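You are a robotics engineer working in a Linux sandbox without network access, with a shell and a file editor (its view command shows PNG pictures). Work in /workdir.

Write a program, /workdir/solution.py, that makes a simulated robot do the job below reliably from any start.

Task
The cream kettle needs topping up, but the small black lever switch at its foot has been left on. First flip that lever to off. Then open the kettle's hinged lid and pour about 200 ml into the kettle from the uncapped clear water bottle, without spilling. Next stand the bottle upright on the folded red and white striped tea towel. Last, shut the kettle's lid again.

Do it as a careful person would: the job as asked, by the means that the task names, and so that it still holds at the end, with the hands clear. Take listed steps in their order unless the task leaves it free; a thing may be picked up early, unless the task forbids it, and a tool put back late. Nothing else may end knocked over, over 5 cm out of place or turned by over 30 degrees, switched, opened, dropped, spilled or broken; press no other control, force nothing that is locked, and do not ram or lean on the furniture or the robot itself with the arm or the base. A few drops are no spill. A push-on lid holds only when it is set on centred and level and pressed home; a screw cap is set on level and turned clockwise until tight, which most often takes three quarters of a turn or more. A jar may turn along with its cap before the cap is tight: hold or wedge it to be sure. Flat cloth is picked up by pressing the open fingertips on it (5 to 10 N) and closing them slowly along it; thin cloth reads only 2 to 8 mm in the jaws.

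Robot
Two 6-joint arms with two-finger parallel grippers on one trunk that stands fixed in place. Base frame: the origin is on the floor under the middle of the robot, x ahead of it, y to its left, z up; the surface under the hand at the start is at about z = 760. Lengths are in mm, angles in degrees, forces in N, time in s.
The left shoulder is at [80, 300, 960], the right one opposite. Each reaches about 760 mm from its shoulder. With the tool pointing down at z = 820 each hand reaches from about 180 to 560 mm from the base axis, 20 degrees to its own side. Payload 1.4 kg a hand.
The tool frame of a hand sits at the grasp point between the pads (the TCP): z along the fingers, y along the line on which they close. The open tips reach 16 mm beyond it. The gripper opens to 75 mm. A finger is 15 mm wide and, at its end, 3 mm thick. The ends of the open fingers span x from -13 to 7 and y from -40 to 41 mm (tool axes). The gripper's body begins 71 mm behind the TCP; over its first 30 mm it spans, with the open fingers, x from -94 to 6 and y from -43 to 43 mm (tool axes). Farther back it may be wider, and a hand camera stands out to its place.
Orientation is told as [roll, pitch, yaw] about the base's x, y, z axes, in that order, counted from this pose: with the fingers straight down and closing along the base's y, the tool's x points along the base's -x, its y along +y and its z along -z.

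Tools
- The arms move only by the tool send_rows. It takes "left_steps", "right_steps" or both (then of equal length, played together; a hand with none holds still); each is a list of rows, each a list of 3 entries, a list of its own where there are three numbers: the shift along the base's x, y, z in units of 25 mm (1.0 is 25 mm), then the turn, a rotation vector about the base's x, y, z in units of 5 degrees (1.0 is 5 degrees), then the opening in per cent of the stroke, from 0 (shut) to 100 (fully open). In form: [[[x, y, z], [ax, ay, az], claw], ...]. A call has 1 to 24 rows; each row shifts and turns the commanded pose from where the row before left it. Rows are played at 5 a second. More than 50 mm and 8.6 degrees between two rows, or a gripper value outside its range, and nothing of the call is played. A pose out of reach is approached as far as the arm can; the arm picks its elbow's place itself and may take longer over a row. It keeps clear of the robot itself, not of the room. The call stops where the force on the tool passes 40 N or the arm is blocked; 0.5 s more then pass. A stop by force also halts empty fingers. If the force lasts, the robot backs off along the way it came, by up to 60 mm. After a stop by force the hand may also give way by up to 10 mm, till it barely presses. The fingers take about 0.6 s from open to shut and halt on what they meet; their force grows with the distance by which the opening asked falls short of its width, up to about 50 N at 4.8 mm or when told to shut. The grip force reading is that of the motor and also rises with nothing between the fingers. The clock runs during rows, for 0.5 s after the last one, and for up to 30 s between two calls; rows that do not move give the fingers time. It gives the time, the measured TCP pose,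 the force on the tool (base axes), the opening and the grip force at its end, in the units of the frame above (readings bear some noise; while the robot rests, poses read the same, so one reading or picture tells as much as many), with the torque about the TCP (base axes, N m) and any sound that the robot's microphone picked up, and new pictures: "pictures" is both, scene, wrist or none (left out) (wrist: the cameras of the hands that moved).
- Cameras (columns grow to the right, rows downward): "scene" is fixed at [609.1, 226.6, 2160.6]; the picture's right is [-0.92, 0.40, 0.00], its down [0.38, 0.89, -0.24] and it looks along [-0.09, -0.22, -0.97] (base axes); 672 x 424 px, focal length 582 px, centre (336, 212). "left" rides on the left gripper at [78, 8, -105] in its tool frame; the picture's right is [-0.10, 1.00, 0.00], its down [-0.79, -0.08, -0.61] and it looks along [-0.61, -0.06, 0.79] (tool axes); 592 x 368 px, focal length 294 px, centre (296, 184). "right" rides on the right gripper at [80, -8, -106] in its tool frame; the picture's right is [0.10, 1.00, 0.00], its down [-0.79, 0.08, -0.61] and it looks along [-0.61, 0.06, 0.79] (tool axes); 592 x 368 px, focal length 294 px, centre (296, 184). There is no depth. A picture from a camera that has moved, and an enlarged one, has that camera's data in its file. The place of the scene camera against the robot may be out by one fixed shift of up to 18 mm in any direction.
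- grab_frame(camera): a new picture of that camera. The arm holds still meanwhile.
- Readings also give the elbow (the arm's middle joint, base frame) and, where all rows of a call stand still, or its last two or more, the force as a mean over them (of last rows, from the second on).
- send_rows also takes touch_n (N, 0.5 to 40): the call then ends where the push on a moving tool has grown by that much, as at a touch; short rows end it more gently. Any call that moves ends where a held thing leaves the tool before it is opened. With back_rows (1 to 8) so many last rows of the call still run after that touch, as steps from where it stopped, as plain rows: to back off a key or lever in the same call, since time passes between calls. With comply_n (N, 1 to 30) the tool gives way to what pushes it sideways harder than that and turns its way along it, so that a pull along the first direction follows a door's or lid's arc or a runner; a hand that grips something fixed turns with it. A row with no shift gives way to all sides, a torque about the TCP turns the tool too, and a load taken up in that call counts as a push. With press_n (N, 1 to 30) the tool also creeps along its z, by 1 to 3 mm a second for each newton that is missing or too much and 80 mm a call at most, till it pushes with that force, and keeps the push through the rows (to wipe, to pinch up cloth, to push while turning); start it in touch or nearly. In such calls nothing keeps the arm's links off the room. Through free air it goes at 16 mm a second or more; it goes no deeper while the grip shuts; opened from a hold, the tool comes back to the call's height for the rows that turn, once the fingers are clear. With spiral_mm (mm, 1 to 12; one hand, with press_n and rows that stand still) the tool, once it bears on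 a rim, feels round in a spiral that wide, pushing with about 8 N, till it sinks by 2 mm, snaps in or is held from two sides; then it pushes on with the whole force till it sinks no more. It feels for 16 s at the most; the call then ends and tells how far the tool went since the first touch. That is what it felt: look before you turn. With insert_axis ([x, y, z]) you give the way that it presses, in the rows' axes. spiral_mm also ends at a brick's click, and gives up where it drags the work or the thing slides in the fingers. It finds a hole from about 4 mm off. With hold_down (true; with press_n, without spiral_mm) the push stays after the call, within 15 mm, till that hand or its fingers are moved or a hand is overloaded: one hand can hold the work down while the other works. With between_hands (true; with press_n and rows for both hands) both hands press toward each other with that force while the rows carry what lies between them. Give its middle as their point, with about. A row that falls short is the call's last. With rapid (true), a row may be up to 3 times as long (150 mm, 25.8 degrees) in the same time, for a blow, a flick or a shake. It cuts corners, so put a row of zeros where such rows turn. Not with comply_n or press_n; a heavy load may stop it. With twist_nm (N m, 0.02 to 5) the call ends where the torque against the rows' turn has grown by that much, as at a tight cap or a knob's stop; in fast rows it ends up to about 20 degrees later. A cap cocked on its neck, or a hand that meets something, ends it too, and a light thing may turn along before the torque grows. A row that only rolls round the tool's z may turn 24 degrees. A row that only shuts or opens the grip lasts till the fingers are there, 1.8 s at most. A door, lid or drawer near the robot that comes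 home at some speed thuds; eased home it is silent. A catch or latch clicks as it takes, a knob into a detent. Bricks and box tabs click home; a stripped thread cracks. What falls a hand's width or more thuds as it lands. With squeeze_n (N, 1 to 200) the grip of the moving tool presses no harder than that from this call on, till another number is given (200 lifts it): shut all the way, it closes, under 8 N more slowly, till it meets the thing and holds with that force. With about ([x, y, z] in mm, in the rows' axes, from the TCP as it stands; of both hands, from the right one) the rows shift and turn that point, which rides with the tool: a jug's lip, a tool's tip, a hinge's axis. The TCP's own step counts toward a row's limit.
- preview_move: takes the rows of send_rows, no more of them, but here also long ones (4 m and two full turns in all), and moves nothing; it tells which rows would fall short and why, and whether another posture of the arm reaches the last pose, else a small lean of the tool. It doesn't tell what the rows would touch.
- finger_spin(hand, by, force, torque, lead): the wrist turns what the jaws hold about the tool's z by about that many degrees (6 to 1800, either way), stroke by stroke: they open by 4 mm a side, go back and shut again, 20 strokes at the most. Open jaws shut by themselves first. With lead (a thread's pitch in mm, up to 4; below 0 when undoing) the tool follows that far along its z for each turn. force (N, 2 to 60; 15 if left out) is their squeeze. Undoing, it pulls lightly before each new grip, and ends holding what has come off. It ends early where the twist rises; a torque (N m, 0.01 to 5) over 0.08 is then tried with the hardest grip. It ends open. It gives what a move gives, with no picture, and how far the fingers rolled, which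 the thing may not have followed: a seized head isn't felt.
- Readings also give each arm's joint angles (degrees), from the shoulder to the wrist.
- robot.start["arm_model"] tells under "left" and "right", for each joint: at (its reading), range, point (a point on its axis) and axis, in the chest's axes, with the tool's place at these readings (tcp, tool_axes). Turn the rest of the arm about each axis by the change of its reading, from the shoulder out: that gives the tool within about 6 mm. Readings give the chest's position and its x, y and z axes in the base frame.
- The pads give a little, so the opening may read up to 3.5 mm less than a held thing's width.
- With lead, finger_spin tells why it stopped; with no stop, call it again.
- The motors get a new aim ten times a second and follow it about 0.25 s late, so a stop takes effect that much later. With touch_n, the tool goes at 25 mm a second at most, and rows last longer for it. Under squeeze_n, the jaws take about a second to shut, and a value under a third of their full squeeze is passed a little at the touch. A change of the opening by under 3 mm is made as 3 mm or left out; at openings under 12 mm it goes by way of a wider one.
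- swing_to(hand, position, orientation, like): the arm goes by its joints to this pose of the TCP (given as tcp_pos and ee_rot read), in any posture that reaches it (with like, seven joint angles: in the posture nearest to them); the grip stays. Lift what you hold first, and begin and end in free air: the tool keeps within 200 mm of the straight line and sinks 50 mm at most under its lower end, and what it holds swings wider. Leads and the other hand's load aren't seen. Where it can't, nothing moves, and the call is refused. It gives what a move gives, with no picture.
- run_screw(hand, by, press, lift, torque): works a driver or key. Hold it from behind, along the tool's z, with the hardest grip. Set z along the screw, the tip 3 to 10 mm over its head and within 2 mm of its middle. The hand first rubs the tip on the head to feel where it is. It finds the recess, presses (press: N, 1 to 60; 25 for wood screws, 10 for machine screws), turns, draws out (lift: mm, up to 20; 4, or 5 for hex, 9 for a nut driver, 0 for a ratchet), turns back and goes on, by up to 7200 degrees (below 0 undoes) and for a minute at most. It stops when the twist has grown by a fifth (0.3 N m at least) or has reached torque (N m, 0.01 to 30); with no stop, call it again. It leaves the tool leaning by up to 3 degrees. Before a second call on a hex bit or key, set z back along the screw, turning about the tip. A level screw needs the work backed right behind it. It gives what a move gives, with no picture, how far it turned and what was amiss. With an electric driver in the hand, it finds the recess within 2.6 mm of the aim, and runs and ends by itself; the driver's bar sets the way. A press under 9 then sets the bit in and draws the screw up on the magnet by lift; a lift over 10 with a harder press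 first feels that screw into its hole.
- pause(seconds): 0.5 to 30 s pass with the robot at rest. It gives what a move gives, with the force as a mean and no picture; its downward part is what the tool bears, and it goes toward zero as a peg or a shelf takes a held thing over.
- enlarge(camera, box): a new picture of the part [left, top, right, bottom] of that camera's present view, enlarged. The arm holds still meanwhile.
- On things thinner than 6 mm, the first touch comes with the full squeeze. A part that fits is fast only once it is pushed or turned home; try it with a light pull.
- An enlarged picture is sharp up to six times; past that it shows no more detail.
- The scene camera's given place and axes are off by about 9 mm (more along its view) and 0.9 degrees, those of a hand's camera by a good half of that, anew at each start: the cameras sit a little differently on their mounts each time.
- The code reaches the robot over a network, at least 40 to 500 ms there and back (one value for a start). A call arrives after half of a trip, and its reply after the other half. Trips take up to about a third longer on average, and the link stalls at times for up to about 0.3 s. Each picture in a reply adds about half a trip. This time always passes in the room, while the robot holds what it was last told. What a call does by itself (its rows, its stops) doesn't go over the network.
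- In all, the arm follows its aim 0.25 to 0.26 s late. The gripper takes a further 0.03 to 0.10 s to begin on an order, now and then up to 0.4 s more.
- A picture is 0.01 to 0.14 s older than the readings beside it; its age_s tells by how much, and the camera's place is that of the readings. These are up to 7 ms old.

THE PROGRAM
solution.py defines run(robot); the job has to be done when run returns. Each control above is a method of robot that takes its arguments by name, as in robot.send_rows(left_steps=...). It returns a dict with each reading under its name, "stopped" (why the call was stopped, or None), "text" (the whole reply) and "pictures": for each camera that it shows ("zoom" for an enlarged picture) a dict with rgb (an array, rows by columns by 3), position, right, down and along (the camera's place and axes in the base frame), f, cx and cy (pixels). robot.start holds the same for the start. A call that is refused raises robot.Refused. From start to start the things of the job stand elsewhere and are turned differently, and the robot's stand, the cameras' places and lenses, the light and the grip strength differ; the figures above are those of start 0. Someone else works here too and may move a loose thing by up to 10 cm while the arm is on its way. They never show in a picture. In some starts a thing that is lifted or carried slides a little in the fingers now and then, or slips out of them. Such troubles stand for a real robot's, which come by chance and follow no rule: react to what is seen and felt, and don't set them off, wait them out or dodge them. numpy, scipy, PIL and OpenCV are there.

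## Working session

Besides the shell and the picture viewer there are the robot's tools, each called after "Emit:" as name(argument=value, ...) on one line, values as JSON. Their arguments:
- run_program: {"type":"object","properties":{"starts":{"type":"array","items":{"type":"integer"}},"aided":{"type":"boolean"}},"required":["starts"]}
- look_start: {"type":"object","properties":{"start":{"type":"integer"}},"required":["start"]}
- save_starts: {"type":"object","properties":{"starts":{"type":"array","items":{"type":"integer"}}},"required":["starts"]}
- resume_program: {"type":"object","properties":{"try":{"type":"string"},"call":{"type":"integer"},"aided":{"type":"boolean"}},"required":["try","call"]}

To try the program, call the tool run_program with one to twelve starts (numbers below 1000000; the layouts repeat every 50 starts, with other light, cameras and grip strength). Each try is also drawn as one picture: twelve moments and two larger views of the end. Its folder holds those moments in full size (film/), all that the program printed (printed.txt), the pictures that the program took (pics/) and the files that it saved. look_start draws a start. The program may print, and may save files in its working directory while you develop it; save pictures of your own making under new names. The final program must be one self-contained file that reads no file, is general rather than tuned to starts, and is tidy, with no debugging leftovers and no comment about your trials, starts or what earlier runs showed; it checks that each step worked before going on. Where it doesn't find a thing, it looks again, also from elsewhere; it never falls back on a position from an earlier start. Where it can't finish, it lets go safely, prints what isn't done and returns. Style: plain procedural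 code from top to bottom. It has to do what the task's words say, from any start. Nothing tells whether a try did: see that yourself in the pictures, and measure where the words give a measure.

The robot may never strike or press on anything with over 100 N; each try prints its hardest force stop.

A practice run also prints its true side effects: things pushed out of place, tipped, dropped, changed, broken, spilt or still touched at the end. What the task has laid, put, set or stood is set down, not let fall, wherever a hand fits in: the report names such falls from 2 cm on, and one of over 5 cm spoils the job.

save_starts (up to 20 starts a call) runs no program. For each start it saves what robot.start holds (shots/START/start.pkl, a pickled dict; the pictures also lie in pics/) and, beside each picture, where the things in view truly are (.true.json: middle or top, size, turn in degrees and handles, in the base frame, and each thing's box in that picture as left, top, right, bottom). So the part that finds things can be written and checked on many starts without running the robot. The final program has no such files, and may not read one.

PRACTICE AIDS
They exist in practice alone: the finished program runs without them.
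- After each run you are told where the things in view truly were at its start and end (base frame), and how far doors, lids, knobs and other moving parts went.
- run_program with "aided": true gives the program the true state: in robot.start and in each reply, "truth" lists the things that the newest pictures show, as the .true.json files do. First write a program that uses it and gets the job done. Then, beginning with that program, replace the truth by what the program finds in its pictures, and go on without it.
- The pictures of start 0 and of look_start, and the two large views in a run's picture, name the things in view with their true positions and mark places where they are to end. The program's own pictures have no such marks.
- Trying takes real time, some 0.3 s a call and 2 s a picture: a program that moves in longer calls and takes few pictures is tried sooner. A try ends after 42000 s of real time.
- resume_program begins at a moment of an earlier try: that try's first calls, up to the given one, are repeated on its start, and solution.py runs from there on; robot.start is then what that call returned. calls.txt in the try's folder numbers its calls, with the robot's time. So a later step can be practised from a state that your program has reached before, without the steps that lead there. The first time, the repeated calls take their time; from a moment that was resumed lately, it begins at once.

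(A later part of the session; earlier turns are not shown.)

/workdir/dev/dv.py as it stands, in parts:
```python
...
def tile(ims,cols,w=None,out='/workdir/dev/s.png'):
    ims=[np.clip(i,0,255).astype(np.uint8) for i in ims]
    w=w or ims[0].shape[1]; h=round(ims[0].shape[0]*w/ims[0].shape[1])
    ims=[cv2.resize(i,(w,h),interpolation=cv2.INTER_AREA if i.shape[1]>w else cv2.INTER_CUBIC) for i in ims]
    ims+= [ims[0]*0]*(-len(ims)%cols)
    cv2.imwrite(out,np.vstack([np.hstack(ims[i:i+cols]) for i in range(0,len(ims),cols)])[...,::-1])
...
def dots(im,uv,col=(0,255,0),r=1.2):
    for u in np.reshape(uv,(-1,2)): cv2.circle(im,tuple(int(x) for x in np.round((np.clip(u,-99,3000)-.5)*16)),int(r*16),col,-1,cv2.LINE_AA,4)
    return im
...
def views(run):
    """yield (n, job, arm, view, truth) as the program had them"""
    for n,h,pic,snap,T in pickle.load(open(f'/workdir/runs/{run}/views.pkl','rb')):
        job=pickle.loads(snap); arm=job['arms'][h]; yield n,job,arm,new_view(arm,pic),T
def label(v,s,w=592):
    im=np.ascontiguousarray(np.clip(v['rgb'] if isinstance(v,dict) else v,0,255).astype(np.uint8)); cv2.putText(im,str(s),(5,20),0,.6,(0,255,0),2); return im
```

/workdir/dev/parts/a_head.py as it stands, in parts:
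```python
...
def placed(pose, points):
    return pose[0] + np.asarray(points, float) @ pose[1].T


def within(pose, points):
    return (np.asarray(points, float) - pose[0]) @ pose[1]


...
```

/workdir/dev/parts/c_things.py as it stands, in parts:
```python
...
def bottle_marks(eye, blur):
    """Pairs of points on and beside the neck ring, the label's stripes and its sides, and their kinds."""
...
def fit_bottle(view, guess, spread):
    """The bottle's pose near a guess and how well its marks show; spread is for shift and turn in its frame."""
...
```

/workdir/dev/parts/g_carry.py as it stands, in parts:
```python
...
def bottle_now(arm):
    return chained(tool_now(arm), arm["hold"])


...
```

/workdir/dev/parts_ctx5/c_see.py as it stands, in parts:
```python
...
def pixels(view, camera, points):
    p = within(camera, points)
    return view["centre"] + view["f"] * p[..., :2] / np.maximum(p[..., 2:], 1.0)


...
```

```bash
cd /workdir/dev && cat parts/f_lid.py parts/g_carry.py parts/h_run.py
```

```text
# ---------------------------------------------------------------- the lid

def knob_pose(job, heading, angle, lead=0.0, back=0.0, up=0.0):
    """The tool gripping the knob low and deep, turned ahead of the lid by lead; or drawn back from there."""
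    axes = ry(-lead) @ pointing(heading, 3)
    on_lid = KNOB + up * UP + axes @ [6, 0, 6 - back], axes
    return chained(job["kettle"], chained(lid_frame(angle), on_lid))


def plan_knob(job):
    """The arm that follows the knob best through the lid's swing, a pose on its way, and its hand's heading."""
    stages = (0, 55), (0, 0), (30, 0), (60, 0), (LID_OPEN, 0), (LID_OPEN, 55)
    best = -np.inf, None
    for arm, size, sign in itertools.product(job["arms"].values(), range(60, 111, 5), (-1, 1)):
        path = [inverse(arm, knob_pose(job, sign * size, angle, back=back)) for angle, back in stages]
        joints = min(map(leeway, path))
        if joints > -2:
            room = min(clearance(dict(job, lid=angle), arm, q, KNOB_GAP, tips=False)
                       for q, (angle, _) in zip(path, stages))
            score = min(joints, 12) + joints / 20 + 2 * min(room, 8) - abs(size - 78) / 4
            if score > best[0]:
                best = score, (arm, knob_pose(job, sign * size, 0, back=55), sign * size)
    if best[1] is None:
        raise Unfinished("the lid's knob is out of reach")
    return best[1]


def lid_angle(job, arm):
    """How far the lid is open, as this hand sees it."""
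    around = np.arange(0, 360, 10)
    disc = np.vstack([circle(61, 213, around), circle(58, 218, around), circle(35, 224, around)])
    disc[:, 0] = np.minimum(disc[:, 0], 48)
    knob = KNOB + np.vstack([circle(r, z, around) for r, z in ((6, -12), (12.5, -1), (12.5, 4), (7, 8.5))])
    view = look_closely(job, arm, placed(job["kettle"], [0, 0, 250]), 100)
    angles = np.r_[-2:8:0.5, 8:LID_OPEN + 5:2]
    return angle_shown(job, view, lambda angle: [placed(lid_frame(angle), part) for part in (disc, knob)],
                       angles, circle(60, RIM, around))


def grip_knob(job, arm, heading):
    """Go to the knob with the fingers half open and shut them. Returns whether they hold it."""
    set_fingers(job, arm, KNOB_GAP)
    travel(job, arm, solved(arm, [knob_pose(job, heading, job["lid"], back=55, up=8)])[0])
    return (reach(job, arm, knob_pose(job, heading, job["lid"], back=35, up=6), tolerance=2.5)
            and close_on_knob(job, arm, heading))


def close_on_knob(job, arm, heading):
    if reach(job, arm, knob_pose(job, heading, job["lid"]), 8):
        set_fingers(job, arm, 0, squeeze_n=200)
    return 15 < arm["gap"] < 28


def leave_knob(job, arm, heading):
    set_fingers(job, arm, KNOB_GAP)
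    glide(job, arm, knob_pose(job, heading, job["lid"], back=5, up=5), 8)
    glide(job, arm, knob_pose(job, heading, job["lid"], back=55, up=8))
    set_fingers(job, arm, STROKE)
    park(job, arm)


def knob_held_at(job, arm):
    """The lid's angle that the hand's place stands for, and how far the hand is off the knob's arc."""
    now = within(job["kettle"], placed(tool_now(arm), [-6, 0, -6]))[::2] - HINGE[::2]
    shut = (KNOB - HINGE)[::2]
    return bearing(now) - bearing(shut), length(now) - length(shut)


def swing_lid(job, arm, heading, goal):
    path = [knob_pose(job, heading, angle) for angle in np.linspace(job["lid"], goal, 12)[1:]]
    follow(job, arm, solved(arm, path), 8, push=NO_PUSH)
    job["lid"] = np.clip(knob_held_at(job, arm)[0], 0, LID_OPEN)


def undo_catch(job, arm, heading):
    """Twist and lift the knob ever harder, leaning against the kettle's tipping, until the lid gives.

    The twist turns the knob in the fingers, so they let go of it afterwards.
    """
    before = np.array(knob_held_at(job, arm))
    for step in range(1, 11):
        push = job["kettle"][1] @ [min(0.3 + 0.4 * step, 2), 0, 1.2 + 0.3 * step]
        glide(job, arm, knob_pose(job, heading, 0, min(4 * step, 28)), 8, push=push)
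        angle, astray = knob_held_at(job, arm) - before
        if arm["gap"] < 15 or astray < -15 or (angle > 5 and astray > -3):
            break
    glide(job, arm, tool_now(arm), 8, push=NO_PUSH)
    set_fingers(job, arm, KNOB_GAP)
    job["lid"] = LID_AJAR
    return angle > 5


def sight_lid(job):
    """How far the lid is open. It rests only shut, on its catch or nearly upright."""
    angle = examine(job, [0, 0, 230], (-90, 90), lid_angle)
    job["lid"] = np.clip(job["lid"], LID_OPEN - 7, LID_OPEN) if angle > 45 else np.clip(angle, 0, LID_AJAR)
    return job["lid"]


def open_lid(job):
    for _ in range(4):
        arm, heading = face_kettle(job, plan_knob)
        if grip_knob(job, arm, heading) and undo_catch(job, arm, heading) and close_on_knob(job, arm, heading):
            swing_lid(job, arm, heading, LID_OPEN + 1)
        leave_knob(job, arm, heading)
        if sight_lid(job) > 45:
            return
    raise Unfinished("the lid does not stay open")


def shut_lid(job):
    sight_lid(job)
    for _ in range(4):
        arm, heading = face_kettle(job, plan_knob)
        job["clicked"] = False
        if grip_knob(job, arm, heading):
            swing_lid(job, arm, heading, 1)
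            for force in (2, 4, 7, 11, 16):
                if not job["clicked"] and arm["gap"] > 15:
                    glide(job, arm, knob_pose(job, heading, 0), 15, push=-force * UP)
            glide(job, arm, knob_pose(job, heading, 0), 15, push=NO_PUSH)
        leave_knob(job, arm, heading)
        if sight_lid(job) < (45 if job["clicked"] else 1):
            return
    raise Unfinished("the lid does not latch")


# ---------------------------------------------------------------- planning for the bottle

def grip_of(pitch, height):
    """The bottle's pose in the hand that takes it from the side."""
    axes = pointing(0, pitch)
    return inverted((height * UP + (13 - 0.45 * pitch) * axes[:, 2], axes))


def holding(bottle, hold):
    """The tool pose that gives the held bottle this pose."""
    return chained(bottle, inverted(hold))


def standing(foot, heading, back=0.0, up=0.0):
    return foot + circle(-back, up, heading), rz(heading)


def pouring(job, way, tilt):
    """The bottle's pose at a tilt, with its lip over the kettle from 45 degrees on."""
    heading, spin, high = way
    lip = placed(job["kettle"], [4, 0, RIM]) + circle(-24 - 2.3 * max(45 - tilt, 0), high + 0.9 * (85 - tilt), heading)
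    axes = rz(heading) @ ry(tilt)
    return lip - axes @ LIP, axes @ rz(spin)


def rate(job, arm, hold, bottles, gap, floor=-np.inf):
    """How easily the bottle is held at these poses, by the joints' leeway and the room; 0 will not do."""
    path = []
    for bottle in bottles:
        path.append(inverse(arm, holding(bottle, hold)))
        if leeway(path[-1]) < max(3, floor):
            return -1.0
    room = min(clearance(job, dict(arm, hold=hold), q, gap) for q in path)
    return min(min(map(leeway, path)), 1.5 * (room - 6), 20)


def best_side(job, arm, hold, foot):
    """The rating and heading of the best way to reach a bottle that stands at foot."""
    offsets = (0, 0), (0, 45), (BOTTLE_NEAR, 15)
    ratings = [(rate(job, arm, hold, [standing(foot, heading, *offset) for offset in offsets], STROKE), heading)
               for heading in range(-180, 180, 8)]
    return max(ratings, key=lambda entry: entry[0] - abs(wrapped(entry[1] - bearing(foot - arm["root"]))) / 30
               - 99 * (entry[0] <= 0))


def best_pour(job, arm, hold):
    """The rating of the best way to pour, and its heading, the bottle's spin and the lip's height."""
    best = -1.0, None
    spout = bearing(job["kettle"][1][:, 0])
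    for high, spin, heading in itertools.product((35, 47, 60, 75), (90, 105, 75, 120, 60), range(70, 291, 11)):
        cost = (high - 35) / 5 + abs(spin - 90) / 10
        for way in ((spout + heading, spin, high), (spout + heading, -spin, high)):
            if 20 - cost > best[0]:
                bottles = [pouring(job, way, tilt) for tilt in (93, 0, 75, 60, 45, 22)]
                rating = rate(dict(job, lid=LID_OPEN), arm, hold, bottles, 64, best[0] + cost)
                if rating > 0:
                    best = max(best, (max(rating - cost, rating / 20), way), key=lambda entry: entry[0])
    return best


def plan_bottle(job):
    """The arm that serves best to take, pour and set down; its pose before the pour; its grip and way to pour."""
    best = 0.0, None
    for (pitch, height, cost), arm in itertools.product(GRIPS, job["arms"].values()):
        hold = grip_of(pitch, height)
        rating = min(best_side(job, arm, hold, job[name])[0] for name in ("bottle", "towel"))
        if max(rating - cost, rating / 20) > best[0]:
            ease, way = best_pour(job, arm, hold)
            rating = min(rating, ease + 5) if way else 0
            best = max(best, (max(rating - cost, rating / 20), (arm, hold, way)), key=lambda entry: entry[0])
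    if best[1] is None:
        raise Unfinished("neither arm can take the bottle, pour from it and reach the towel")
    arm, hold, way = best[1]
    return arm, holding(pouring(job, way, 0), hold), (hold, way)


# ---------------------------------------------------------------- handling the bottle

def bottle_now(arm):
    return chained(tool_now(arm), arm["hold"])


def carry(job, arm, goal):
    """Take the bottle upright to a pose, swinging it round the shoulder."""
    def polar(pose):
        offset = pose[0] - arm["root"]
        return np.array([length(offset[:2]), bearing(offset), offset[2],
                         wrapped(bearing(pose[1][:, 0]) - bearing(offset))])

    start, end = polar(bottle_now(arm)), polar(goal)
    detours = itertools.product((0, 50, 100, 150, -50), (0, 60, 140))
    for inward, upward in sorted(detours, key=lambda detour: abs(detour[0]) + detour[1]):
        t = np.linspace(0, 1, 25)[:, None]
        places = start + t * (end - start) + np.minimum(1, 4 * np.minimum(t, 1 - t)) * [-inward, 0, upward, 0]
        path = [inverse(arm, holding((arm["root"] + circle(out, z, swing), rz(swing + turn)), arm["hold"]))
                for out, swing, z, turn in places]
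        if min(map(leeway, path)) > 0:
            room = [clearance(job, arm, q, arm["gap"]) for q in path]
            if min(room) > min(20, room[0] - 4, room[-1] - 4):
                follow(job, arm, path[1:], 20)
                return check_hold(job, arm)
    raise Unfinished("no clear way for the bottle")


def check_hold(job, arm):
    """Make sure that the bottle is still in the hand, and see where it sits there."""
    if arm["gap"] < 45:
        arm.update(hold=None, load=0.0)
        raise Slipped("the bottle slipped out of the hand")
    pose, shown = fit_bottle(look(job, arm), bottle_now(arm), [3, 1.5, 8, 0.3, 3, 0])
    if shown[1] > 0.2 and shown[2] > 0.15:
        arm["hold"] = chained(inverted(tool_now(arm)), pose)


def sight_bottle(job, arm, doubt):
    """Refresh the standing bottle's place from the hand before it. Returns whether it is where it was."""
    pose, shown = fit_bottle(look(job, arm), (job["bottle"], np.eye(3)), [doubt, doubt, 3, 0.5, 0.5, 0])
    there = shown[1] > 0.3 and shown[2] > 0.1 and length(pose[0] - job["bottle"]) < 2 * doubt
    if there:
        job["bottle"] = pose[0]
    return there


def take_bottle(job, arm, hold):
    """Grip the bottle from the side and lift it. Returns whether it is in the hand."""
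    heading = best_side(job, arm, hold, job["bottle"])[1]
    near = holding(standing(job["bottle"], heading, BOTTLE_NEAR, 15), hold)
    posture = solved(arm, [near])[0]
    lookouts = like_first(viewpoints(job, arm, job["bottle"] + 150 * UP, 220, 450), posture)
    feet = (spot_bottle(job, arm, view) for view in tour(job, arm, lookouts, 4))
    if length(next((foot for foot in feet if foot is not None), job["bottle"] + 99)[:2] - job["bottle"][:2]) > 25:
        return False
    travel(job, arm, posture)
    if all(sight_bottle(job, arm, doubt) and reach(job, arm, holding(standing(job["bottle"], heading, back), hold))
           for back, doubt in ((62, 12), (30, 5), (0, 4))):
        for _ in range(2):
            set_fingers(job, arm, 0, squeeze_n=20)
        if 50 < arm["gap"] < 66:
            arm.update(hold=hold, load=0.48)
            reach(job, arm, holding(standing(job["bottle"], heading, 0, 45), hold), 8, 4)
            if arm["gap"] > 45:
                return True
    arm.update(hold=None, load=0.0)
    set_fingers(job, arm, STROKE, squeeze_n=200)
    glide(job, arm, near)
    return False


def weigh(job, arm):
    """The load in grams, from how far the soft arm hangs below its command when rocked out of its friction."""
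    middle = inverse(arm["told"], arm["aim"])
    rock = np.array([0, 2.2, -2.0, 1.5, 0, 0])
    ends, hang = (0, *(1, -1) * 4, 0), []
    for start, end in zip(ends, ends[1:]):
        shares = [*np.linspace(start, end, 7)[1:], end, end]
        send(job, arm, [forward(arm["told"], middle + share * rock) for share in shares])
        hang.append(arm["aim"][0][2] - forward(arm["told"], arm["read"])[0][2])
    q = arm["read"]
    per_gram = (forward(arm, q + give_to_load(arm, q, 0.1))[0][2] - forward(arm, q)[0][2]) / 100
    return np.mean(hang[:-1]) / per_gram


def tip(job, arm, way, start, end, speed, load=None):
    tilts = np.linspace(start, end, 2 + int(abs(end - start) / 4))[1:]
    path = solved(arm, [holding(pouring(job, way, tilt), arm["hold"]) for tilt in tilts])
    return follow(job, arm, path, speed, load=load)


def weigh_empty(job, arm, pose):
    """What the empty hand seems to weigh, as near above a pose as there is room."""
    postures = [inverse(arm, shifted(pose, up * UP)) for up in (0, 50, 100, 150)]
    next(tour(job, arm, [q for q in postures if leeway(q) > 6 and clearance(job, arm, q) > 45], 1), None)
    return weigh(job, arm)


def pour(job, arm, way, tare):
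    """Tilt the bottle as far as its shape asks for, weigh it, and add what is missing."""
    before = None
    for attempt in range(4):
        reach(job, arm, holding(pouring(job, way, 0), arm["hold"]), tolerance=3)
        mass = weigh(job, arm) - tare
        check_hold(job, arm)
        job["poured"] += 0 if before is None else before - mass
        missing, water, before = WANTED - job["poured"], mass - BOTTLE_MASS, mass
        if missing < 18 or water < 30 or attempt == 3:
            break
        arm["sag"] = arm["sag"] + give_to_load(arm, arm["read"], arm["load"] - mass / 1000)
        arm["load"] = mass / 1000
        brink = np.interp(water, HELD_BACK, AT_TILT) - 4
        tilt = np.interp(water - missing - STILL_RUNNING, HELD_BACK, AT_TILT)
        if not tip(job, arm, way, 0, 55, 20):
            reach(job, arm, holding(pouring(job, way, 55), arm["hold"]), tolerance=3)
            if not tip(job, arm, way, 55, brink, 15):
                tip(job, arm, way, brink, tilt, 5.8 * 1.5 * (tilt - brink) / 22, (mass - missing) / 1000)
        tip(job, arm, way, np.degrees(np.arccos(bottle_now(arm)[1][2, 2])), 45, 45)
        tip(job, arm, way, 45, 0, 20)
    if abs(missing) > 40:
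        print("About %.0f ml went into the kettle instead of %.0f." % (job["poured"], WANTED))


def bring_to_kettle(job, arm, way):
    """Carry the bottle to the kettle and see with the other hand that the kettle is still there."""
    for _ in range(3):
        if way is None:
            break
        carry(job, arm, pouring(job, way, 0))
        pose = observe(job, placed(job["kettle"], [0, 0, 110]), lambda job, _, view: spot_kettle(job, view, 0.3),
                       lambda sight: abs(length(sight) - 420) / 10 + abs(elevation(sight) - 20) / 2, 300, 700)
        if pose is None or length(pose[0] - job["kettle"][0]) < 20:
            return way
        job["kettle"] = pose
        way = best_pour(job, arm, arm["hold"])[1]
    raise Unfinished("the kettle has been moved out of reach")


def fill_kettle(job):
    for _ in range(4):
        arm, (hold, way) = face_kettle(job, plan_bottle)
        tare = weigh_empty(job, arm, holding(pouring(job, way, 0), hold))
        try:
            if take_bottle(job, arm, hold):
                pour(job, arm, bring_to_kettle(job, arm, way), tare)
                return
        except Slipped:
            set_fingers(job, arm, STROKE, squeeze_n=200)
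        park(job, arm)
    raise Unfinished("the bottle could not be taken")


def set_down(job, arm, foot):
    """Lower the bottle until the place bears it, let go and draw back."""
    heading = best_side(job, arm, arm["hold"], foot)[1]
    carry(job, arm, standing(foot, heading, 0, 40))
    reach(job, arm, holding(standing(foot, heading, 0, 10), arm["hold"]), tolerance=2.5)
    glide(job, arm, holding(standing(foot, heading, 0, -3), arm["hold"]), 4, push=NO_PUSH)
    glide(job, arm, holding(standing(foot, heading, 0, -3), arm["hold"]), 6, push=NO_PUSH, load=0.0)
    hold, job["bottle"] = arm["hold"], bottle_now(arm)[0]
    glide(job, arm, tool_now(arm), 6, push=NO_PUSH)
    arm["hold"] = None
    set_fingers(job, arm, STROKE, squeeze_n=200)
    for back, up in ((35, 3), (BOTTLE_NEAR, 15)):
        glide(job, arm, holding(standing(job["bottle"], heading, back, up), hold), 8)


def stand_bottle(job):
    arm = next(arm for arm in job["arms"].values() if arm["hold"] is not None)
    hold = arm["hold"]
    for _ in range(3):
        if arm["hold"] is not None or take_bottle(job, arm, hold):
            find(job, "towel")
            set_down(job, arm, job["towel"])
        standing_there = sight_bottle(job, arm, 10)
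        park(job, arm)
        if not standing_there:
            find(job, "bottle")
        find(job, "towel")
        if length((job["bottle"] - job["towel"])[:2]) < 40:
            return
    raise Unfinished("the bottle does not stand on the towel")


# ---------------------------------------------------------------- the job

def new_job(robot):
    job = dict(robot=robot, arms={hand: new_arm(robot, hand) for hand in SIDES},
               kettle=None, bottle=None, towel=None, hints=[], lid=0.0, poured=0.0, clicked=False)
    job["extent"] = (np.vstack([STAND] + [arm["resting"][0] for arm in job["arms"].values()]) @ COMPASS.T).max(0)
    for arm in job["arms"].values():
        new_view(arm, robot.start["pictures"][arm["hand"]])
    return job


def let_go(job):
    """Stand the bottle down if it is held, open the fingers and draw the hands back."""
    for arm in job["arms"].values():
        try:
            if arm["hold"] is not None:
                set_down(job, arm, job["bottle"])
            glide(job, arm, tool_now(arm), push=NO_PUSH)
            if arm["opening"] == 0:
                set_fingers(job, arm, min(arm["gap"] + 20, STROKE), squeeze_n=200)
                glide(job, arm, backed(tool_now(arm), 55))
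            park(job, arm)
        except (Unfinished, job["robot"].Refused) as trouble:
            print("The %s hand is not clear: %s." % (arm["hand"], trouble))


def run(robot):
    job = new_job(robot)
    steps = [("find the kettle, the bottle and the towel", survey), ("flip the lever off", switch_off),
             ("open the lid", open_lid), ("pour the water", fill_kettle),
             ("stand the bottle on the towel", stand_bottle), ("shut the lid", shut_lid)]
    for index, (_, step) in enumerate(steps):
        try:
            step(job)
        except (Unfinished, robot.Refused) as trouble:
            print("Stopped: %s. Not done: %s." % (trouble, "; ".join(name for name, _ in steps[index:])))
            let_go(job)
            return
    print("Done; about %.0f ml were poured." % job["poured"])
```

```bash
cd /workdir/dev && cat build.py hook.py dry.txt ed.py; cat t44.py t53.py; ls /workdir | head -50; ls /workdir/tries 2>/dev/null | tail -20
```

```text
"""build.py final | build.py dev ['extra code']"""
import sys,glob
s=''.join(open(f).read() for f in sorted(glob.glob('/workdir/dev/parts/*.py')))
if sys.argv[1]!='final': s+=open('/workdir/dev/hook.py').read()+'\n'.join(sys.argv[2:])+'\n'
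compile(s,'solution.py','exec'); open('/workdir/solution.py','w').write(s); print(len(s.split('\n')),'lines')


# ================= development hooks
import sys,time,pickle,traceback
np.set_printoptions(precision=1,suppress=True,linewidth=220)
_out=None
def P(*a): print(*a,file=_out,flush=True)
class Tap:
    def __init__(s,robot):
        s._r=robot; s.start=robot.start; s.Refused=robot.Refused; s.log=[('start',{},robot.start)]; s.truth={}; s.n=0; s.t=0; s._note(robot.start)
    def _note(s,r):
        s.t=r.get('t',s.t)
        for t in r.get('truth',[]):
            o=s.truth.get(t['name']); s.truth[t['name']]=t
            if o and 'centre' in t and length(np.subtract(o['centre'],t['centre']))>8 and t['name'] not in('kettle lid','kettle switch','lid','dial') and 'cord' not in t['name'] and not (t['name']=='water bottle' and _job and any(a['hold'] is not None for a in _job[0]['arms'].values())): P('   MOVED',s.n,t['name'],o['centre'],t['centre'],t.get('tilt'))
    def __getattr__(s,name):
        f=getattr(s._r,name)
        def call(**kw):
            t0=time.time(); r=f(**kw); r['real']=time.time()-t0; s.n+=1; s._note(r)
            s.log.append((name,kw,r))
            odd=[l for l in r['text'].split('\n') if not l.startswith(('left_','right_','t:','chest','head')) and 'joints allow' not in l] if name not in('grab_frame','enlarge') else []
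            if odd or r.get('stopped'): P('   !',s.n,name,r.get('stopped'),str(odd)[:200])
            return r
        return call
def _tr(job,n,k): return job['robot'].truth.get(n,{}).get(k)
def _kerr(job):
    k=job['robot'].truth.get('kettle')
    if not k or job['kettle'] is None: return ''
    a=np.radians(k['yaw']); K=np.array(k['centre'])-31.4*np.array([np.cos(a),np.sin(a),0]); K[2]=760
    return f"Kerr {job['kettle'][0]-K} {wrapped(bearing(job['kettle'][1][:,0])-k['yaw']-180):.1f} tilt {k['tilt']}"
def _berr(job,p):
    b=job['robot'].truth.get('water bottle')
    return '' if not b or p is None else f"Berr {placed(p,[0,0,106.5])-b['centre']} tilt {np.degrees(np.arccos(min(1,p[1][2,2]))):.1f}/{b['tilt']}"
def _snap(job):
    j={k:v for k,v in job.items() if k!='robot'}
    j['arms']={h:{k:v for k,v in a.items() if k not in('views','brightest')} for h,a in job['arms'].items()}
    return pickle.dumps(j)
_snaps={}; _views=[]
def _wrap(name,show):
    f=globals()[name]
    def g(job,*a,**k):
        n0=job['robot'].n
        if name in STEPS: _snaps[name]=(n0,_snap(job))
        r=f(job,*a,**k)
        s=show(job,r,*a)
        if s is not None: P(f"{n0:3d}-{job['robot'].n:3d} {job['robot'].t:5.0f} {name}",s)
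        return r
    globals()[name]=g
STEPS=('survey','switch_off','open_lid','fill_kettle','stand_bottle','shut_lid')
for _n in STEPS: _wrap(_n,lambda job,r:'=====')
_wrap('study_kettle',lambda job,r,arm,*a:f"{arm['hand']} {len(arm['views'])} {_kerr(job)} off {arm['offsets']}")
_wrap('sight_kettle',lambda job,r,arm,*a:f"{arm['hand']} {arm['read'].round()} {_kerr(job)}")
_wrap('find',lambda job,r,name:f"{name} {job[name]} true {_tr(job,'water bottle' if name=='bottle' else 'folded tea towel','centre')}")
_wrap('plan_hook',lambda job,r:(r[0]['hand'],r[2]))
_wrap('plan_knob',lambda job,r:(r[0]['hand'],r[2]))
_wrap('plan_bottle',lambda job,r:(r[0]['hand'],r[2][0][0],np.array(r[2][1])))
_wrap('lever_angle',lambda job,r,arm:(arm['hand'],float(r),_tr(job,'kettle switch','now'),_kerr(job)))
_wrap('lid_angle',lambda job,r,arm:(arm['hand'],float(r),_tr(job,'kettle lid','now'),_kerr(job)))
_wrap('grip_knob',lambda job,r,arm,*a:(bool(r),arm['gap']))
_wrap('knob_held_at',lambda job,r,arm:(np.array(r),arm['gap']))
_wrap('set_fingers',lambda job,r,arm,o:(arm['gap'],job['robot'].log[-1][2][arm['hand']+'_finger_force']) if o==0 else None)
_wrap('reach',lambda job,r,arm,pose,*a:None if r else f"MISS {tool_now(arm)[0]-pose[0]}")
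_wrap('sight_bottle',lambda job,r,arm,d:f"{r} {_berr(job,(job['bottle'],np.eye(3)))}")
_wrap('check_hold',lambda job,r,arm:f"{arm['hold'][0]} {np.degrees(arm['hold'][1][:,2])} {_berr(job,bottle_now(arm))} gap {arm['gap']}")
_wrap('weigh',lambda job,r,arm:round(r))
_wrap('tip',lambda job,r,arm,way,a,b,*x:f"{a:.1f}->{b:.1f} is {np.degrees(np.arccos(bottle_now(arm)[1][2,2])):.1f} lip {within(job['kettle'],placed(bottle_now(arm),rz(-way[1])@LIP))} {r} real {job['robot'].log[-1][2]['real']:.0f}")
_wrap('bring_to_kettle',lambda job,r,*a:f"{np.array(r)} {_kerr(job)}")
_wrap('set_down',lambda job,r,arm,foot:f"{job['bottle']} foot {foot}")
_nv=new_view
def new_view(arm,picture):
    v=_nv(arm,picture)
    if _job: _views.append((_job[0]['robot'].n,arm['hand'],dict(rgb=picture['rgb'],f=picture['f'],cx=picture['cx'],cy=picture['cy']),_snap(_job[0]),dict(_job[0]['robot'].truth)))
    return v
_job=[]; _nj=new_job
def new_job(robot):
    if RESUME:
        job=pickle.loads(pickle.load(open(f'/workdir/runs/{RESUME[0]}/snaps.pkl','rb'))[RESUME[1]][1]); job['robot']=robot
        for a in job['arms'].values(): a.update(views=[],brightest=0)
        for n in STEPS[:STEPS.index(RESUME[1])]: globals()[n]=lambda job:None
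    else: job=_nj(robot)
    for n in SKIP: globals()[n]=lambda job:None
    _job[:]=[job]; return job
_run=run
def run(robot):
    global _out
    _out=open('out.txt','w'); tap=Tap(robot); t=time.time()
    try: _run(tap)
    except Exception: P(traceback.format_exc()); print(traceback.format_exc()[-500:])
    P('calls',tap.n,'real',round(time.time()-t),'cpu',round(time.process_time()))
    pickle.dump([(n,k,{a:b for a,b in r.items() if a!='pictures'}) for n,k,r in tap.log],open('log.pkl','wb'))
    pickle.dump(_snaps,open('snaps.pkl','wb')); pickle.dump(_views,open('views.pkl','wb'))
RESUME=None; SKIP=()
AT_TILT=[60]*14; WANTED=19.0
_w=weigh
def weigh(job,arm):
    r=_w(job,arm)
    if arm['hold'] is not None: job['weighed']=job.get('weighed',-1)+1; r-=19*job['weighed']
    return r
def sub(f,a,b,n=1):
    p='/workdir/dev/parts/'+f; s=open(p).read(); assert a in s,(f,a); open(p,'w').write(s.replace(a,b) if n==0 else s.replace(a,b,n))
def put(f,name,new):
    """replace top-level function `name` (new may be '' or several functions)"""
    import re
    p='/workdir/dev/parts/'+f; s=open(p).read(); m=re.search(r'^def %s\(.*?(?=^def |^# ----|\Z)'%name,s,re.S|re.M); assert m,name
    tail=s[m.end():]; new=new.strip('\n')
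    open(p,'w').write(s[:m.start()]+(new+('\n\n\n' if tail else '\n') if new else '')+tail)
from dv import *
L=pickle.load(open('layouts.pkl','rb'))
def nominal(lay):
    n,K,h,B,T,_=lay
    job=pickle.loads(pickle.load(open('/workdir/runs/024_start12/snaps.pkl','rb'))['switch_off'][1])
    for a in job['arms'].values():
        a.update(root=a['told']['root'],tcp=a['told']['tcp'],offsets=np.zeros(6),flex=np.zeros(6),slack=np.zeros(6),read=PARKED+[12*a['side'],0,0,0,0,0],opening=STROKE,gap=STROKE,views=[])
        a['resting']=arm_points(a,a['read'],STROKE)
    job.update(kettle=(K,rz(h)),bottle=B,towel=T,lid=0.0); return job
def chk(job,arm,pose,gap,views=None):
    g=inverse(arm,pose); vs=like_first(views if views is not None else kettle_viewpoints(job,arm,250,520),g)
    if not vs: return 'NOVIEW'
    arm['opening']=gap; t=time.time(); legs=route(job,arm,vs[0],g); 
    s=f"v{len(vs)} c{clearance(job,arm,g):.0f} "+('NOROUTE' if legs is None else f"l{len(legs)} m{min(clearance(job,arm,q) for leg in legs for q in leg):.0f}")+f" {time.time()-t:.0f}s"
    arm['opening']=STROKE; return s
if __name__=='__main__':
  for lay in L[int(sys.argv[1])::int(sys.argv[2])]:
    job=nominal(lay); out=[f"{lay[0]:2d}"]
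    try: a,p,c=plan_hook(job); out.append(f"H {a['hand'][0]}{c[0]} {chk(job,a,p,HOOK_GAP)}")
    except Unfinished as e: out.append('H FAIL')
    try: a,p,c=plan_knob(job); out.append(f"K {a['hand'][0]}{c} {chk(job,a,knob_pose(job,c,0,back=55,up=8),KNOB_GAP)}")
    except Unfinished as e: out.append('K FAIL')
    job['lid']=LID_OPEN
    try:
        a,p,(hold,way)=plan_bottle(job); r,hd=best_side(job,a,hold,job['bottle'])
        out.append(f"B {a['hand'][0]} r{r:.0f} {[round(float(x)) for x in way]} {chk(job,a,holding(standing(job['bottle'],hd,BOTTLE_NEAR,15),hold),STROKE,viewpoints(job,a,job['bottle']+150*UP,220,450))}")
    except Unfinished as e: out.append('B FAIL')
    job['bottle']=job['towel']
    try: a,p,c=plan_knob(job); out.append(f"S {a['hand'][0]}{c} {chk(job,a,knob_pose(job,c,LID_OPEN,back=55,up=8),KNOB_GAP)}")
    except Unfinished as e: out.append('S FAIL')
    print(' | '.join(out),flush=True)
from dv import *
np.set_printoptions(precision=2)
if sys.argv[1]=='old': exec(open('/tmp/c_things_old.py').read(),globals())
sp=eval(sys.argv[2]); rng=np.random.default_rng(1); E=[];S=[]
for run in ['025_start4','025_start37','025_start47','025_start43','025_start20','025_start21','024_start12','024_start26']:
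    for n,job,arm,v,T in views(run):
        if arm['hold'] is None or v['f']>330: continue
        b=T['water bottle']; g0=bottle_now(arm); P=[]
        for k in range(4):
            d=rng.normal(size=3)*[4,8,4]*(k>0); R=g0[1]@ry(d[2]); g=(placed(g0,[d[0],0,90+d[1]])-90*R[:,2],R)
            p,sh=fit_bottle(v,g,sp); P.append(np.r_[within(g0,placed(p,[0,0,90]))-[0,0,90],turn_of(g0[1].T@p[1])[:2],sh[1:]])
            if k==0: e=(placed(p,[0,0,106.5])-b['centre']).round(); tl=np.degrees(np.arccos(min(1,p[1][2,2])))
        P=np.array(P); E.append(P[:,:5].std(0)); S.append(P[:,5:])
        if len(sys.argv)>3: print(run[9:],n,e,f"t{tl:.0f}/{b['tilt']}",P[0],'sd',P[:,:5].std(0),P[:,6])
S=np.vstack(S); print(sys.argv[1:3],'sd mean',np.mean(E,0),'max',np.max(E,0),'accepted',((S[:,0]>.2)&(S[:,1]>.15)).mean())
dev
pics
runs
shots
solution.py
start0
```

```bash
cd /workdir/dev && cat dv.py t34.py t49.py
```

```text
"""dev harness: loads parts, logs robot calls"""
import sys,glob,pickle,time,traceback,os
import numpy as np
np.set_printoptions(precision=1,suppress=True,linewidth=200)
for _f in sorted(glob.glob('/workdir/dev/parts/*.py')): exec(compile(open(_f).read(),_f,'exec'),globals())
class Tap:
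    def __init__(s,robot):
        s._r=robot; s.start=robot.start; s.Refused=robot.Refused; s.log=[('start',{},robot.start)]; s.truth={}; s.n=0; s._note(robot.start)
    def _note(s,r):
        for t in r.get('truth',[]): s.truth[t['name']]=t
    def __getattr__(s,name):
        f=getattr(s._r,name)
        def call(**kw):
            t0=time.time(); r=f(**kw); r['real']=time.time()-t0; s.n+=1; s.log.append((name,kw,r)); s._note(r)
            odd=[l for l in r['text'].split('\n') if not l.startswith(('left_','right_','t:','chest','head')) and 'joints allow' not in l] if name not in('grab_frame','enlarge') else []
            if odd or r.get('stopped'): print('   !',s.n,name,r.get('stopped'),odd)
            return r
        return call
def true_kettle(T):
    k=T['kettle']; a=np.radians(k['yaw']); K=np.array(k['centre'])-31.4*np.array([np.cos(a),np.sin(a),0]); K[2]=760
    return K,rz(k['yaw']+180)
def dump(job,name='job.pkl'):
    j={k:v for k,v in job.items() if k not in('robot','seen','reply')}
    j['arms']={h:{k:v for k,v in a.items() if k!='views'} for h,a in job['arms'].items()}
    j['calls']=job['robot'].n
    pickle.dump(j,open(name,'wb'))
def restore(robot,path):
    job=pickle.load(open(path,'rb')); job['robot']=robot; job['seen']=[]
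    for a in job['arms'].values(): a['views']=[]
    return job
def harness(robot,body,quiet=True):
    if quiet: sys.stdout=open('out.txt','w',buffering=1)
    tap=Tap(robot); t=time.time()
    try: body(tap)
    except Exception: print(traceback.format_exc()); sys.__stdout__.write(traceback.format_exc()[-600:])
    finally:
        print('calls',tap.n,'real',round(time.time()-t),'cpu',round(time.process_time())); pickle.dump(tap.log,open('log.pkl','wb'))
def say(job,arm,tag,pose=None):
    now=tool_now(arm); e='' if pose is None else f"err {now[0]-pose[0]} {turn_of(now[1]@pose[1].T)}"
    print(f"{job['robot'].n:3d} {job['reply']['t']:6.1f} {arm['hand'][0]} {tag:10s}",now[0],e,'F',arm['force'],'T',list(arm['torque'].round(2).tolist()),'gap',arm['gap'],job['reply'][arm['hand']+'_finger_force'])
def tile(ims,cols,w=None,out='/workdir/dev/s.png'):
    ims=[np.clip(i,0,255).astype(np.uint8) for i in ims]
    w=w or ims[0].shape[1]; h=round(ims[0].shape[0]*w/ims[0].shape[1])
    ims=[cv2.resize(i,(w,h),interpolation=cv2.INTER_AREA if i.shape[1]>w else cv2.INTER_CUBIC) for i in ims]
    ims+= [ims[0]*0]*(-len(ims)%cols)
    cv2.imwrite(out,np.vstack([np.hstack(ims[i:i+cols]) for i in range(0,len(ims),cols)])[...,::-1])
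def replay(run,jobfile):
    """yield (n, job, arm, view, reply) for each wrist picture of a logged run"""
    L=pickle.load(open(f'/workdir/runs/{run}/log.pkl','rb')); job=pickle.load(open(jobfile if '/' in jobfile else f'/workdir/runs/{run}/{jobfile}','rb'))
    job['truth']={}
    for a in job['arms'].values(): a.setdefault('slack',np.zeros(6)); a.setdefault('tcp',WRIST_TO_TCP)
    for n,(name,kw,r) in enumerate(L):
        for t in r.get('truth',[]): job['truth'][t['name']]=t
        if 'left_tcp_pos' in r:
            for a in job['arms'].values(): take_readings(a,r)
        if name in('grab_frame','enlarge') and kw['camera'] in SIDES:
            arm=job['arms'][kw['camera']]; yield n,job,arm,new_view(arm,list(r['pictures'].values())[0]),r
def dots(im,uv,col=(0,255,0),r=1.2):
    for u in np.reshape(uv,(-1,2)): cv2.circle(im,tuple(int(x) for x in np.round((np.clip(u,-99,3000)-.5)*16)),int(r*16),col,-1,cv2.LINE_AA,4)
    return im
def lines(im,uv,col=(0,255,0),closed=True):
    cv2.polylines(im,[np.round((np.clip(uv,-999,3000)-.5)*16).astype(np.int32)],closed,col,1,cv2.LINE_AA,4); return im
def views(run):
    """yield (n, job, arm, view, truth) as the program had them"""
    for n,h,pic,snap,T in pickle.load(open(f'/workdir/runs/{run}/views.pkl','rb')):
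        job=pickle.loads(snap); arm=job['arms'][h]; yield n,job,arm,new_view(arm,pic),T
def label(v,s,w=592):
    im=np.ascontiguousarray(np.clip(v['rgb'] if isinstance(v,dict) else v,0,255).astype(np.uint8)); cv2.putText(im,str(s),(5,20),0,.6,(0,255,0),2); return im
from dv import *
run=sys.argv[1]; a,b=map(int,sys.argv[2:4]); cols=int(sys.argv[4]); w=int(sys.argv[5]); ims=[]
for n,job,arm,v,T in views(run):
    if a<=n<=b: ims.append(label(v,f"{n} {arm['hand'][0]} {v['camera'][0].round().astype(int)}"))
tile(ims[:int(sys.argv[6]) if len(sys.argv)>6 else 12],cols,w)
from dv import *
run,hand,a,b=sys.argv[1],sys.argv[2],int(sys.argv[3]),int(sys.argv[4])
L=pickle.load(open(f'/workdir/runs/{run}/log.pkl','rb')); aim=read_pose(L[0][2],hand); told=dict(root=np.array([60,300*SIDES[hand],960.]),tcp=WRIST_TO_TCP)
for i,(name,kw,r) in enumerate(L):
    if hand+'_steps' in kw:
        qs=[]
        for s,t,_ in kw[hand+'_steps']: aim=(aim[0]+25*np.array(s),turn_by(5*np.array(t))@aim[1]); qs.append(inverse(told,aim))
        now=read_pose(r,hand)
        if r['stopped']: aim=now
        if a<=i<=b:
            print(i,len(qs),'aim-read',aim[0]-now[0],turn_of(aim[1]@now[1].T),'q',qs[-1],'lee',round(min(map(leeway,qs))))
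            for l in r['text'].split('\n'):
                if not l.startswith(('left_','right_','t:','chest')): print('     ',l[:600])
```

```bash
cd /workdir/dev && export OMP_NUM_THREADS=1 && (python3 t53.py new "[4,2,9,0.7,2.5,0]" v > /tmp/a1.txt 2>&1 & python3 t53.py new "[3,1.5,8,0.3,3,0]" v > /tmp/a2.txt 2>&1; wait); cut -c1-150 /tmp/a1.txt; tail -1 /tmp/a2.txt
```

```text
4 206 [4. 1. 2.] t3/2 [-0.38 -1.1   0.47  0.   -2.58  0.43  0.37  0.14] sd [0.1  0.09 0.21 0.07 0.34] [0.37 0.36 0.36 0.35]
4 222 [3. 2. 2.] t1/2 [ 0.23  0.07  0.66  0.18 -1.39  0.42  0.41  0.17] sd [0.2  0.11 0.46 0.1  0.95] [0.41 0.42 0.4  0.4 ]
4 244 [4. 1. 3.] t1/4 [-7.08  0.03 -3.53 -0.68 -0.25  0.46  0.47  0.34] sd [3.22 0.39 0.69 0.4  1.6 ] [ 0.47  0.47  0.45 -0.  ]
4 254 [2. 5. 2.] t3/6 [-11.3   -0.13  -9.09  -0.2    1.78   0.45   0.66   0.61] sd [0.29 0.03 0.43 0.02 0.77] [0.66 0.67 0.68 0.68]
37 216 [ 3. -0.  0.] t2/4 [ 0.22  0.55 -1.64  0.17 -1.36  0.27  0.39  0.02] sd [0.54 1.19 0.48 0.15 0.86] [0.39 0.41 0.29 0.37]
37 234 [1. 2. 1.] t3/2 [-0.2   2.22  0.85  0.48 -1.94  0.36  0.38  0.17] sd [0.75 0.52 0.77 0.2  1.36] [0.38 0.4  0.34 0.39]
37 252 [3. 2. 1.] t1/1 [ 0.3   0.07 -5.26  0.28 -0.57  0.44  0.45  0.34] sd [0.25 2.51 1.21 0.4  2.89] [0.45 0.44 0.46 0.41]
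37 260 [4. 2. 2.] t3/1 [ 0.29 -6.02  1.24 -0.63 -2.79  0.51  0.42  0.35] sd [0.14 1.3  1.21 0.49 2.75] [0.42 0.61 0.45 0.49]
47 205 [ 4.  2. -1.] t4/2 [ 0.72  2.04  2.59 -0.01 -3.66  0.35  0.6   0.18] sd [1.75 0.42 2.41 0.12 4.  ] [0.6  0.72 0.72 0.56]
47 219 [ 3.  4. -1.] t2/1 [ 0.75  0.13  0.93  0.27 -1.94  0.41  0.57  0.17] sd [0.28 0.19 0.22 0.21 0.4 ] [0.57 0.62 0.63 0.56]
47 236 [4. 0. 0.] t2/2 [ 1.26 -3.07  0.75 -0.2  -1.26  0.35  0.51  0.18] sd [0.42 1.23 0.7  0.36 1.42] [0.51 0.54 0.6  0.51]
47 244 [1. 5. 5.] t2/3 [ 1.11 -2.48  0.96 -0.55 -1.64  0.34  0.59  0.18] sd [0.05 0.11 0.11 0.22 0.32] [0.59 0.58 0.55 0.58]
43 220 [-2.  4.  5.] t4/2 [-0.76  2.89  1.79 -0.09 -2.71  0.34  0.25  0.12] sd [2.   1.51 2.56 0.2  4.15] [0.25 0.26 0.27 0.3 ]
43 235 [-1.  1.  6.] t1/1 [ 0.47 -2.85  0.64  0.08 -1.34  0.31  0.28  0.05] sd [0.53 1.42 0.37 0.17 0.64] [0.28 0.29 0.25 0.27]
43 254 [-2.  4.  6.] t2/2 [-0.24 -0.16 -2.33 -0.49 -1.86  0.38  0.29  0.09] sd [0.31 0.11 0.62 0.03 1.38] [0.29 0.29 0.3  0.25]
43 273 [-2.  4.  6.] t1/3 [-0.13  0.12  0.21 -0.23 -0.76  0.4   0.27  0.1 ] sd [6.23 1.05 0.47 0.37 1.01] [ 0.27 -0.    0.28  0.26]
43 293 [-2.  4.  6.] t1/4 [-3.09  0.22 -4.46  0.27  1.25  0.41  0.33  0.25] sd [6.62 1.09 0.89 0.31 1.18] [ 0.33  0.33  0.29 -0.  ]
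43 303 [-5.  3.  2.] t1/3 [-0.76 -0.1  -0.29  0.19  1.01  0.41  0.54  0.38] sd [0.14 0.04 0.22 0.08 0.49] [0.54 0.55 0.54 0.54]
20 193 [ 8. -3.  4.] t3/1 [-0.64 -1.67  1.81  0.01 -3.53  0.26  0.38  0.17] sd [0.38 1.07 0.79 0.16 1.5 ] [0.38 0.42 0.37 0.38]
20 210 [ 6. -0.  4.] t1/2 [ 0.19 -0.33  0.69  0.14 -1.59  0.27  0.35  0.16] sd [0.29 0.94 0.54 0.31 1.14] [0.35 0.36 0.36 0.35]
20 227 [5. 1. 4.] t2/1 [-0.12  0.24  0.04 -0.21 -0.25  0.27  0.37  0.15] sd [0.14 0.36 0.1  0.08 0.23] [0.37 0.39 0.39 0.37]
20 233 [4. 5. 0.] t1/3 [ 0.4  -2.57 -0.36 -0.16  0.78  0.31  0.4   0.1 ] sd [0.28 0.11 0.58 0.06 1.24] [0.4  0.4  0.4  0.39]
21 193 [ 5. -1.  4.] t2/1 [ 0.41 -1.44  0.72  0.24 -2.51  0.38  0.26  0.18] sd [0.71 0.95 1.46 0.18 2.75] [0.26 0.27 0.3  0.28]
21 209 [3. 1. 5.] t2/2 [ 0.64  0.65  1.27 -0.28 -2.78  0.39  0.29  0.18] sd [0.27 0.26 0.59 0.11 1.2 ] [0.29 0.29 0.3  0.3 ]
21 227 [4. 0. 4.] t3/2 [ 0.72  0.44  1.11 -0.26 -2.11  0.39  0.26  0.18] sd [0.55 0.29 0.83 0.1  1.67] [0.26 0.23 0.24 0.27]
21 234 [4. 4. 2.] t0/3 [ 0.06  0.4  -0.08 -0.07  0.17  0.39  0.27  0.16] sd [0.27 0.19 0.42 0.17 0.81] [0.27 0.27 0.26 0.25]
12 250 [ 2. -1.  3.] t4/2 [ 0.01  1.21  3.57  0.48 -3.21  0.39  0.21  0.12] sd [0.21 0.21 0.22 0.11 0.36] [0.21 0.19 0.2  0.21]
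12 264 [ 2. -1.  3.] t1/2 [ 0.42 -0.4   0.7   0.31 -1.47  0.39  0.24  0.09] sd [0.32 0.24 0.44 0.13 0.8 ] [0.24 0.2  0.22 0.24]
12 283 [ 2. -0.  3.] t2/1 [-0.06 -0.23  0.13  0.15 -0.56  0.42  0.23  0.1 ] sd [0.24 0.13 0.36 0.1  0.61] [0.23 0.23 0.22 0.23]
12 289 [-2. -2.  4.] t2/2 [-1.73 -4.7  -1.64 -0.17  2.77  0.51  0.19  0.06] sd [0.12 0.07 0.18 0.07 0.34] [0.19 0.19 0.19 0.19]
26 244 [20.  0.  2.] t2/2 [ 9.63 -0.68 -4.61  1.23  2.02  0.34  0.31  0.33] sd [0.53 1.48 1.58 0.52 2.95] [0.31 0.3  0.3  0.18]
26 259 [20.  0.  2.] t2/1 [ 9.89 -0.56 -4.38  1.21  1.63  0.33  0.27  0.36] sd [5.94 0.28 0.56 0.42 0.26] [0.27 0.42 0.28 0.29]
26 278 [7. 0. 4.] t2/0 [-2.52 -0.35 -1.86  0.08 -1.14  0.39  0.35  0.15] sd [4.94 0.9  0.52 0.32 1.13] [0.35 0.14 0.37 0.35]
26 286 [4. 6. 2.] t2/3 [-1.1  -0.38 -0.8   0.15  1.55  0.4   0.36  0.4 ] sd [0.49 0.46 0.58 0.21 1.22] [0.36 0.41 0.41 0.37]
['new', '[4,2,9,0.7,2.5,0]'] sd mean [1.16 0.63 0.7  0.2  1.32] max [6.62 2.51 2.56 0.52 4.15] accepted 0.9705882352941176
['new', '[3,1.5,8,0.3,3,0]'] sd mean [1.1  0.42 0.59 0.08 1.16] max [6.69 1.89 2.07 0.23 3.77] accepted 0.9338235294117647
```

```bash
cd /workdir/dev && export OMP_NUM_THREADS=1 && cat > t54.py <<'E'
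from dv import *
np.set_printoptions(precision=2)
ims=[]
for run,ns in [('024_start26',(244,)),('025_start4',(254,))]:
    for n,job,arm,v,T in views(run):
        if n not in ns: continue
        g0=bottle_now(arm); p,sh=fit_bottle(v,g0,[4,2,9,0.7,2.5,0])
        im=label(v,n); im=cv2.resize(im,None,fx=2,fy=2)
        for pose,col in((g0,(255,0,0)),(p,(0,255,0))):
            on,be,k=bottle_marks(within(pose,v['camera'][0]),1)
            dots(im,2*pixels(v,v['camera'],placed(pose,on)),col,1.5)
        print(n,sh,arm['hold'][0],arm['gap'])
        ims.append(im)
tile(ims,1,1000)
E
python3 t54.py
```

```text
244 [0.   0.34 0.31 0.33] [86.45  0.   27.47] 56.8
254 [0.   0.45 0.66 0.61] [84.34 -1.18 31.27] 55.1
```

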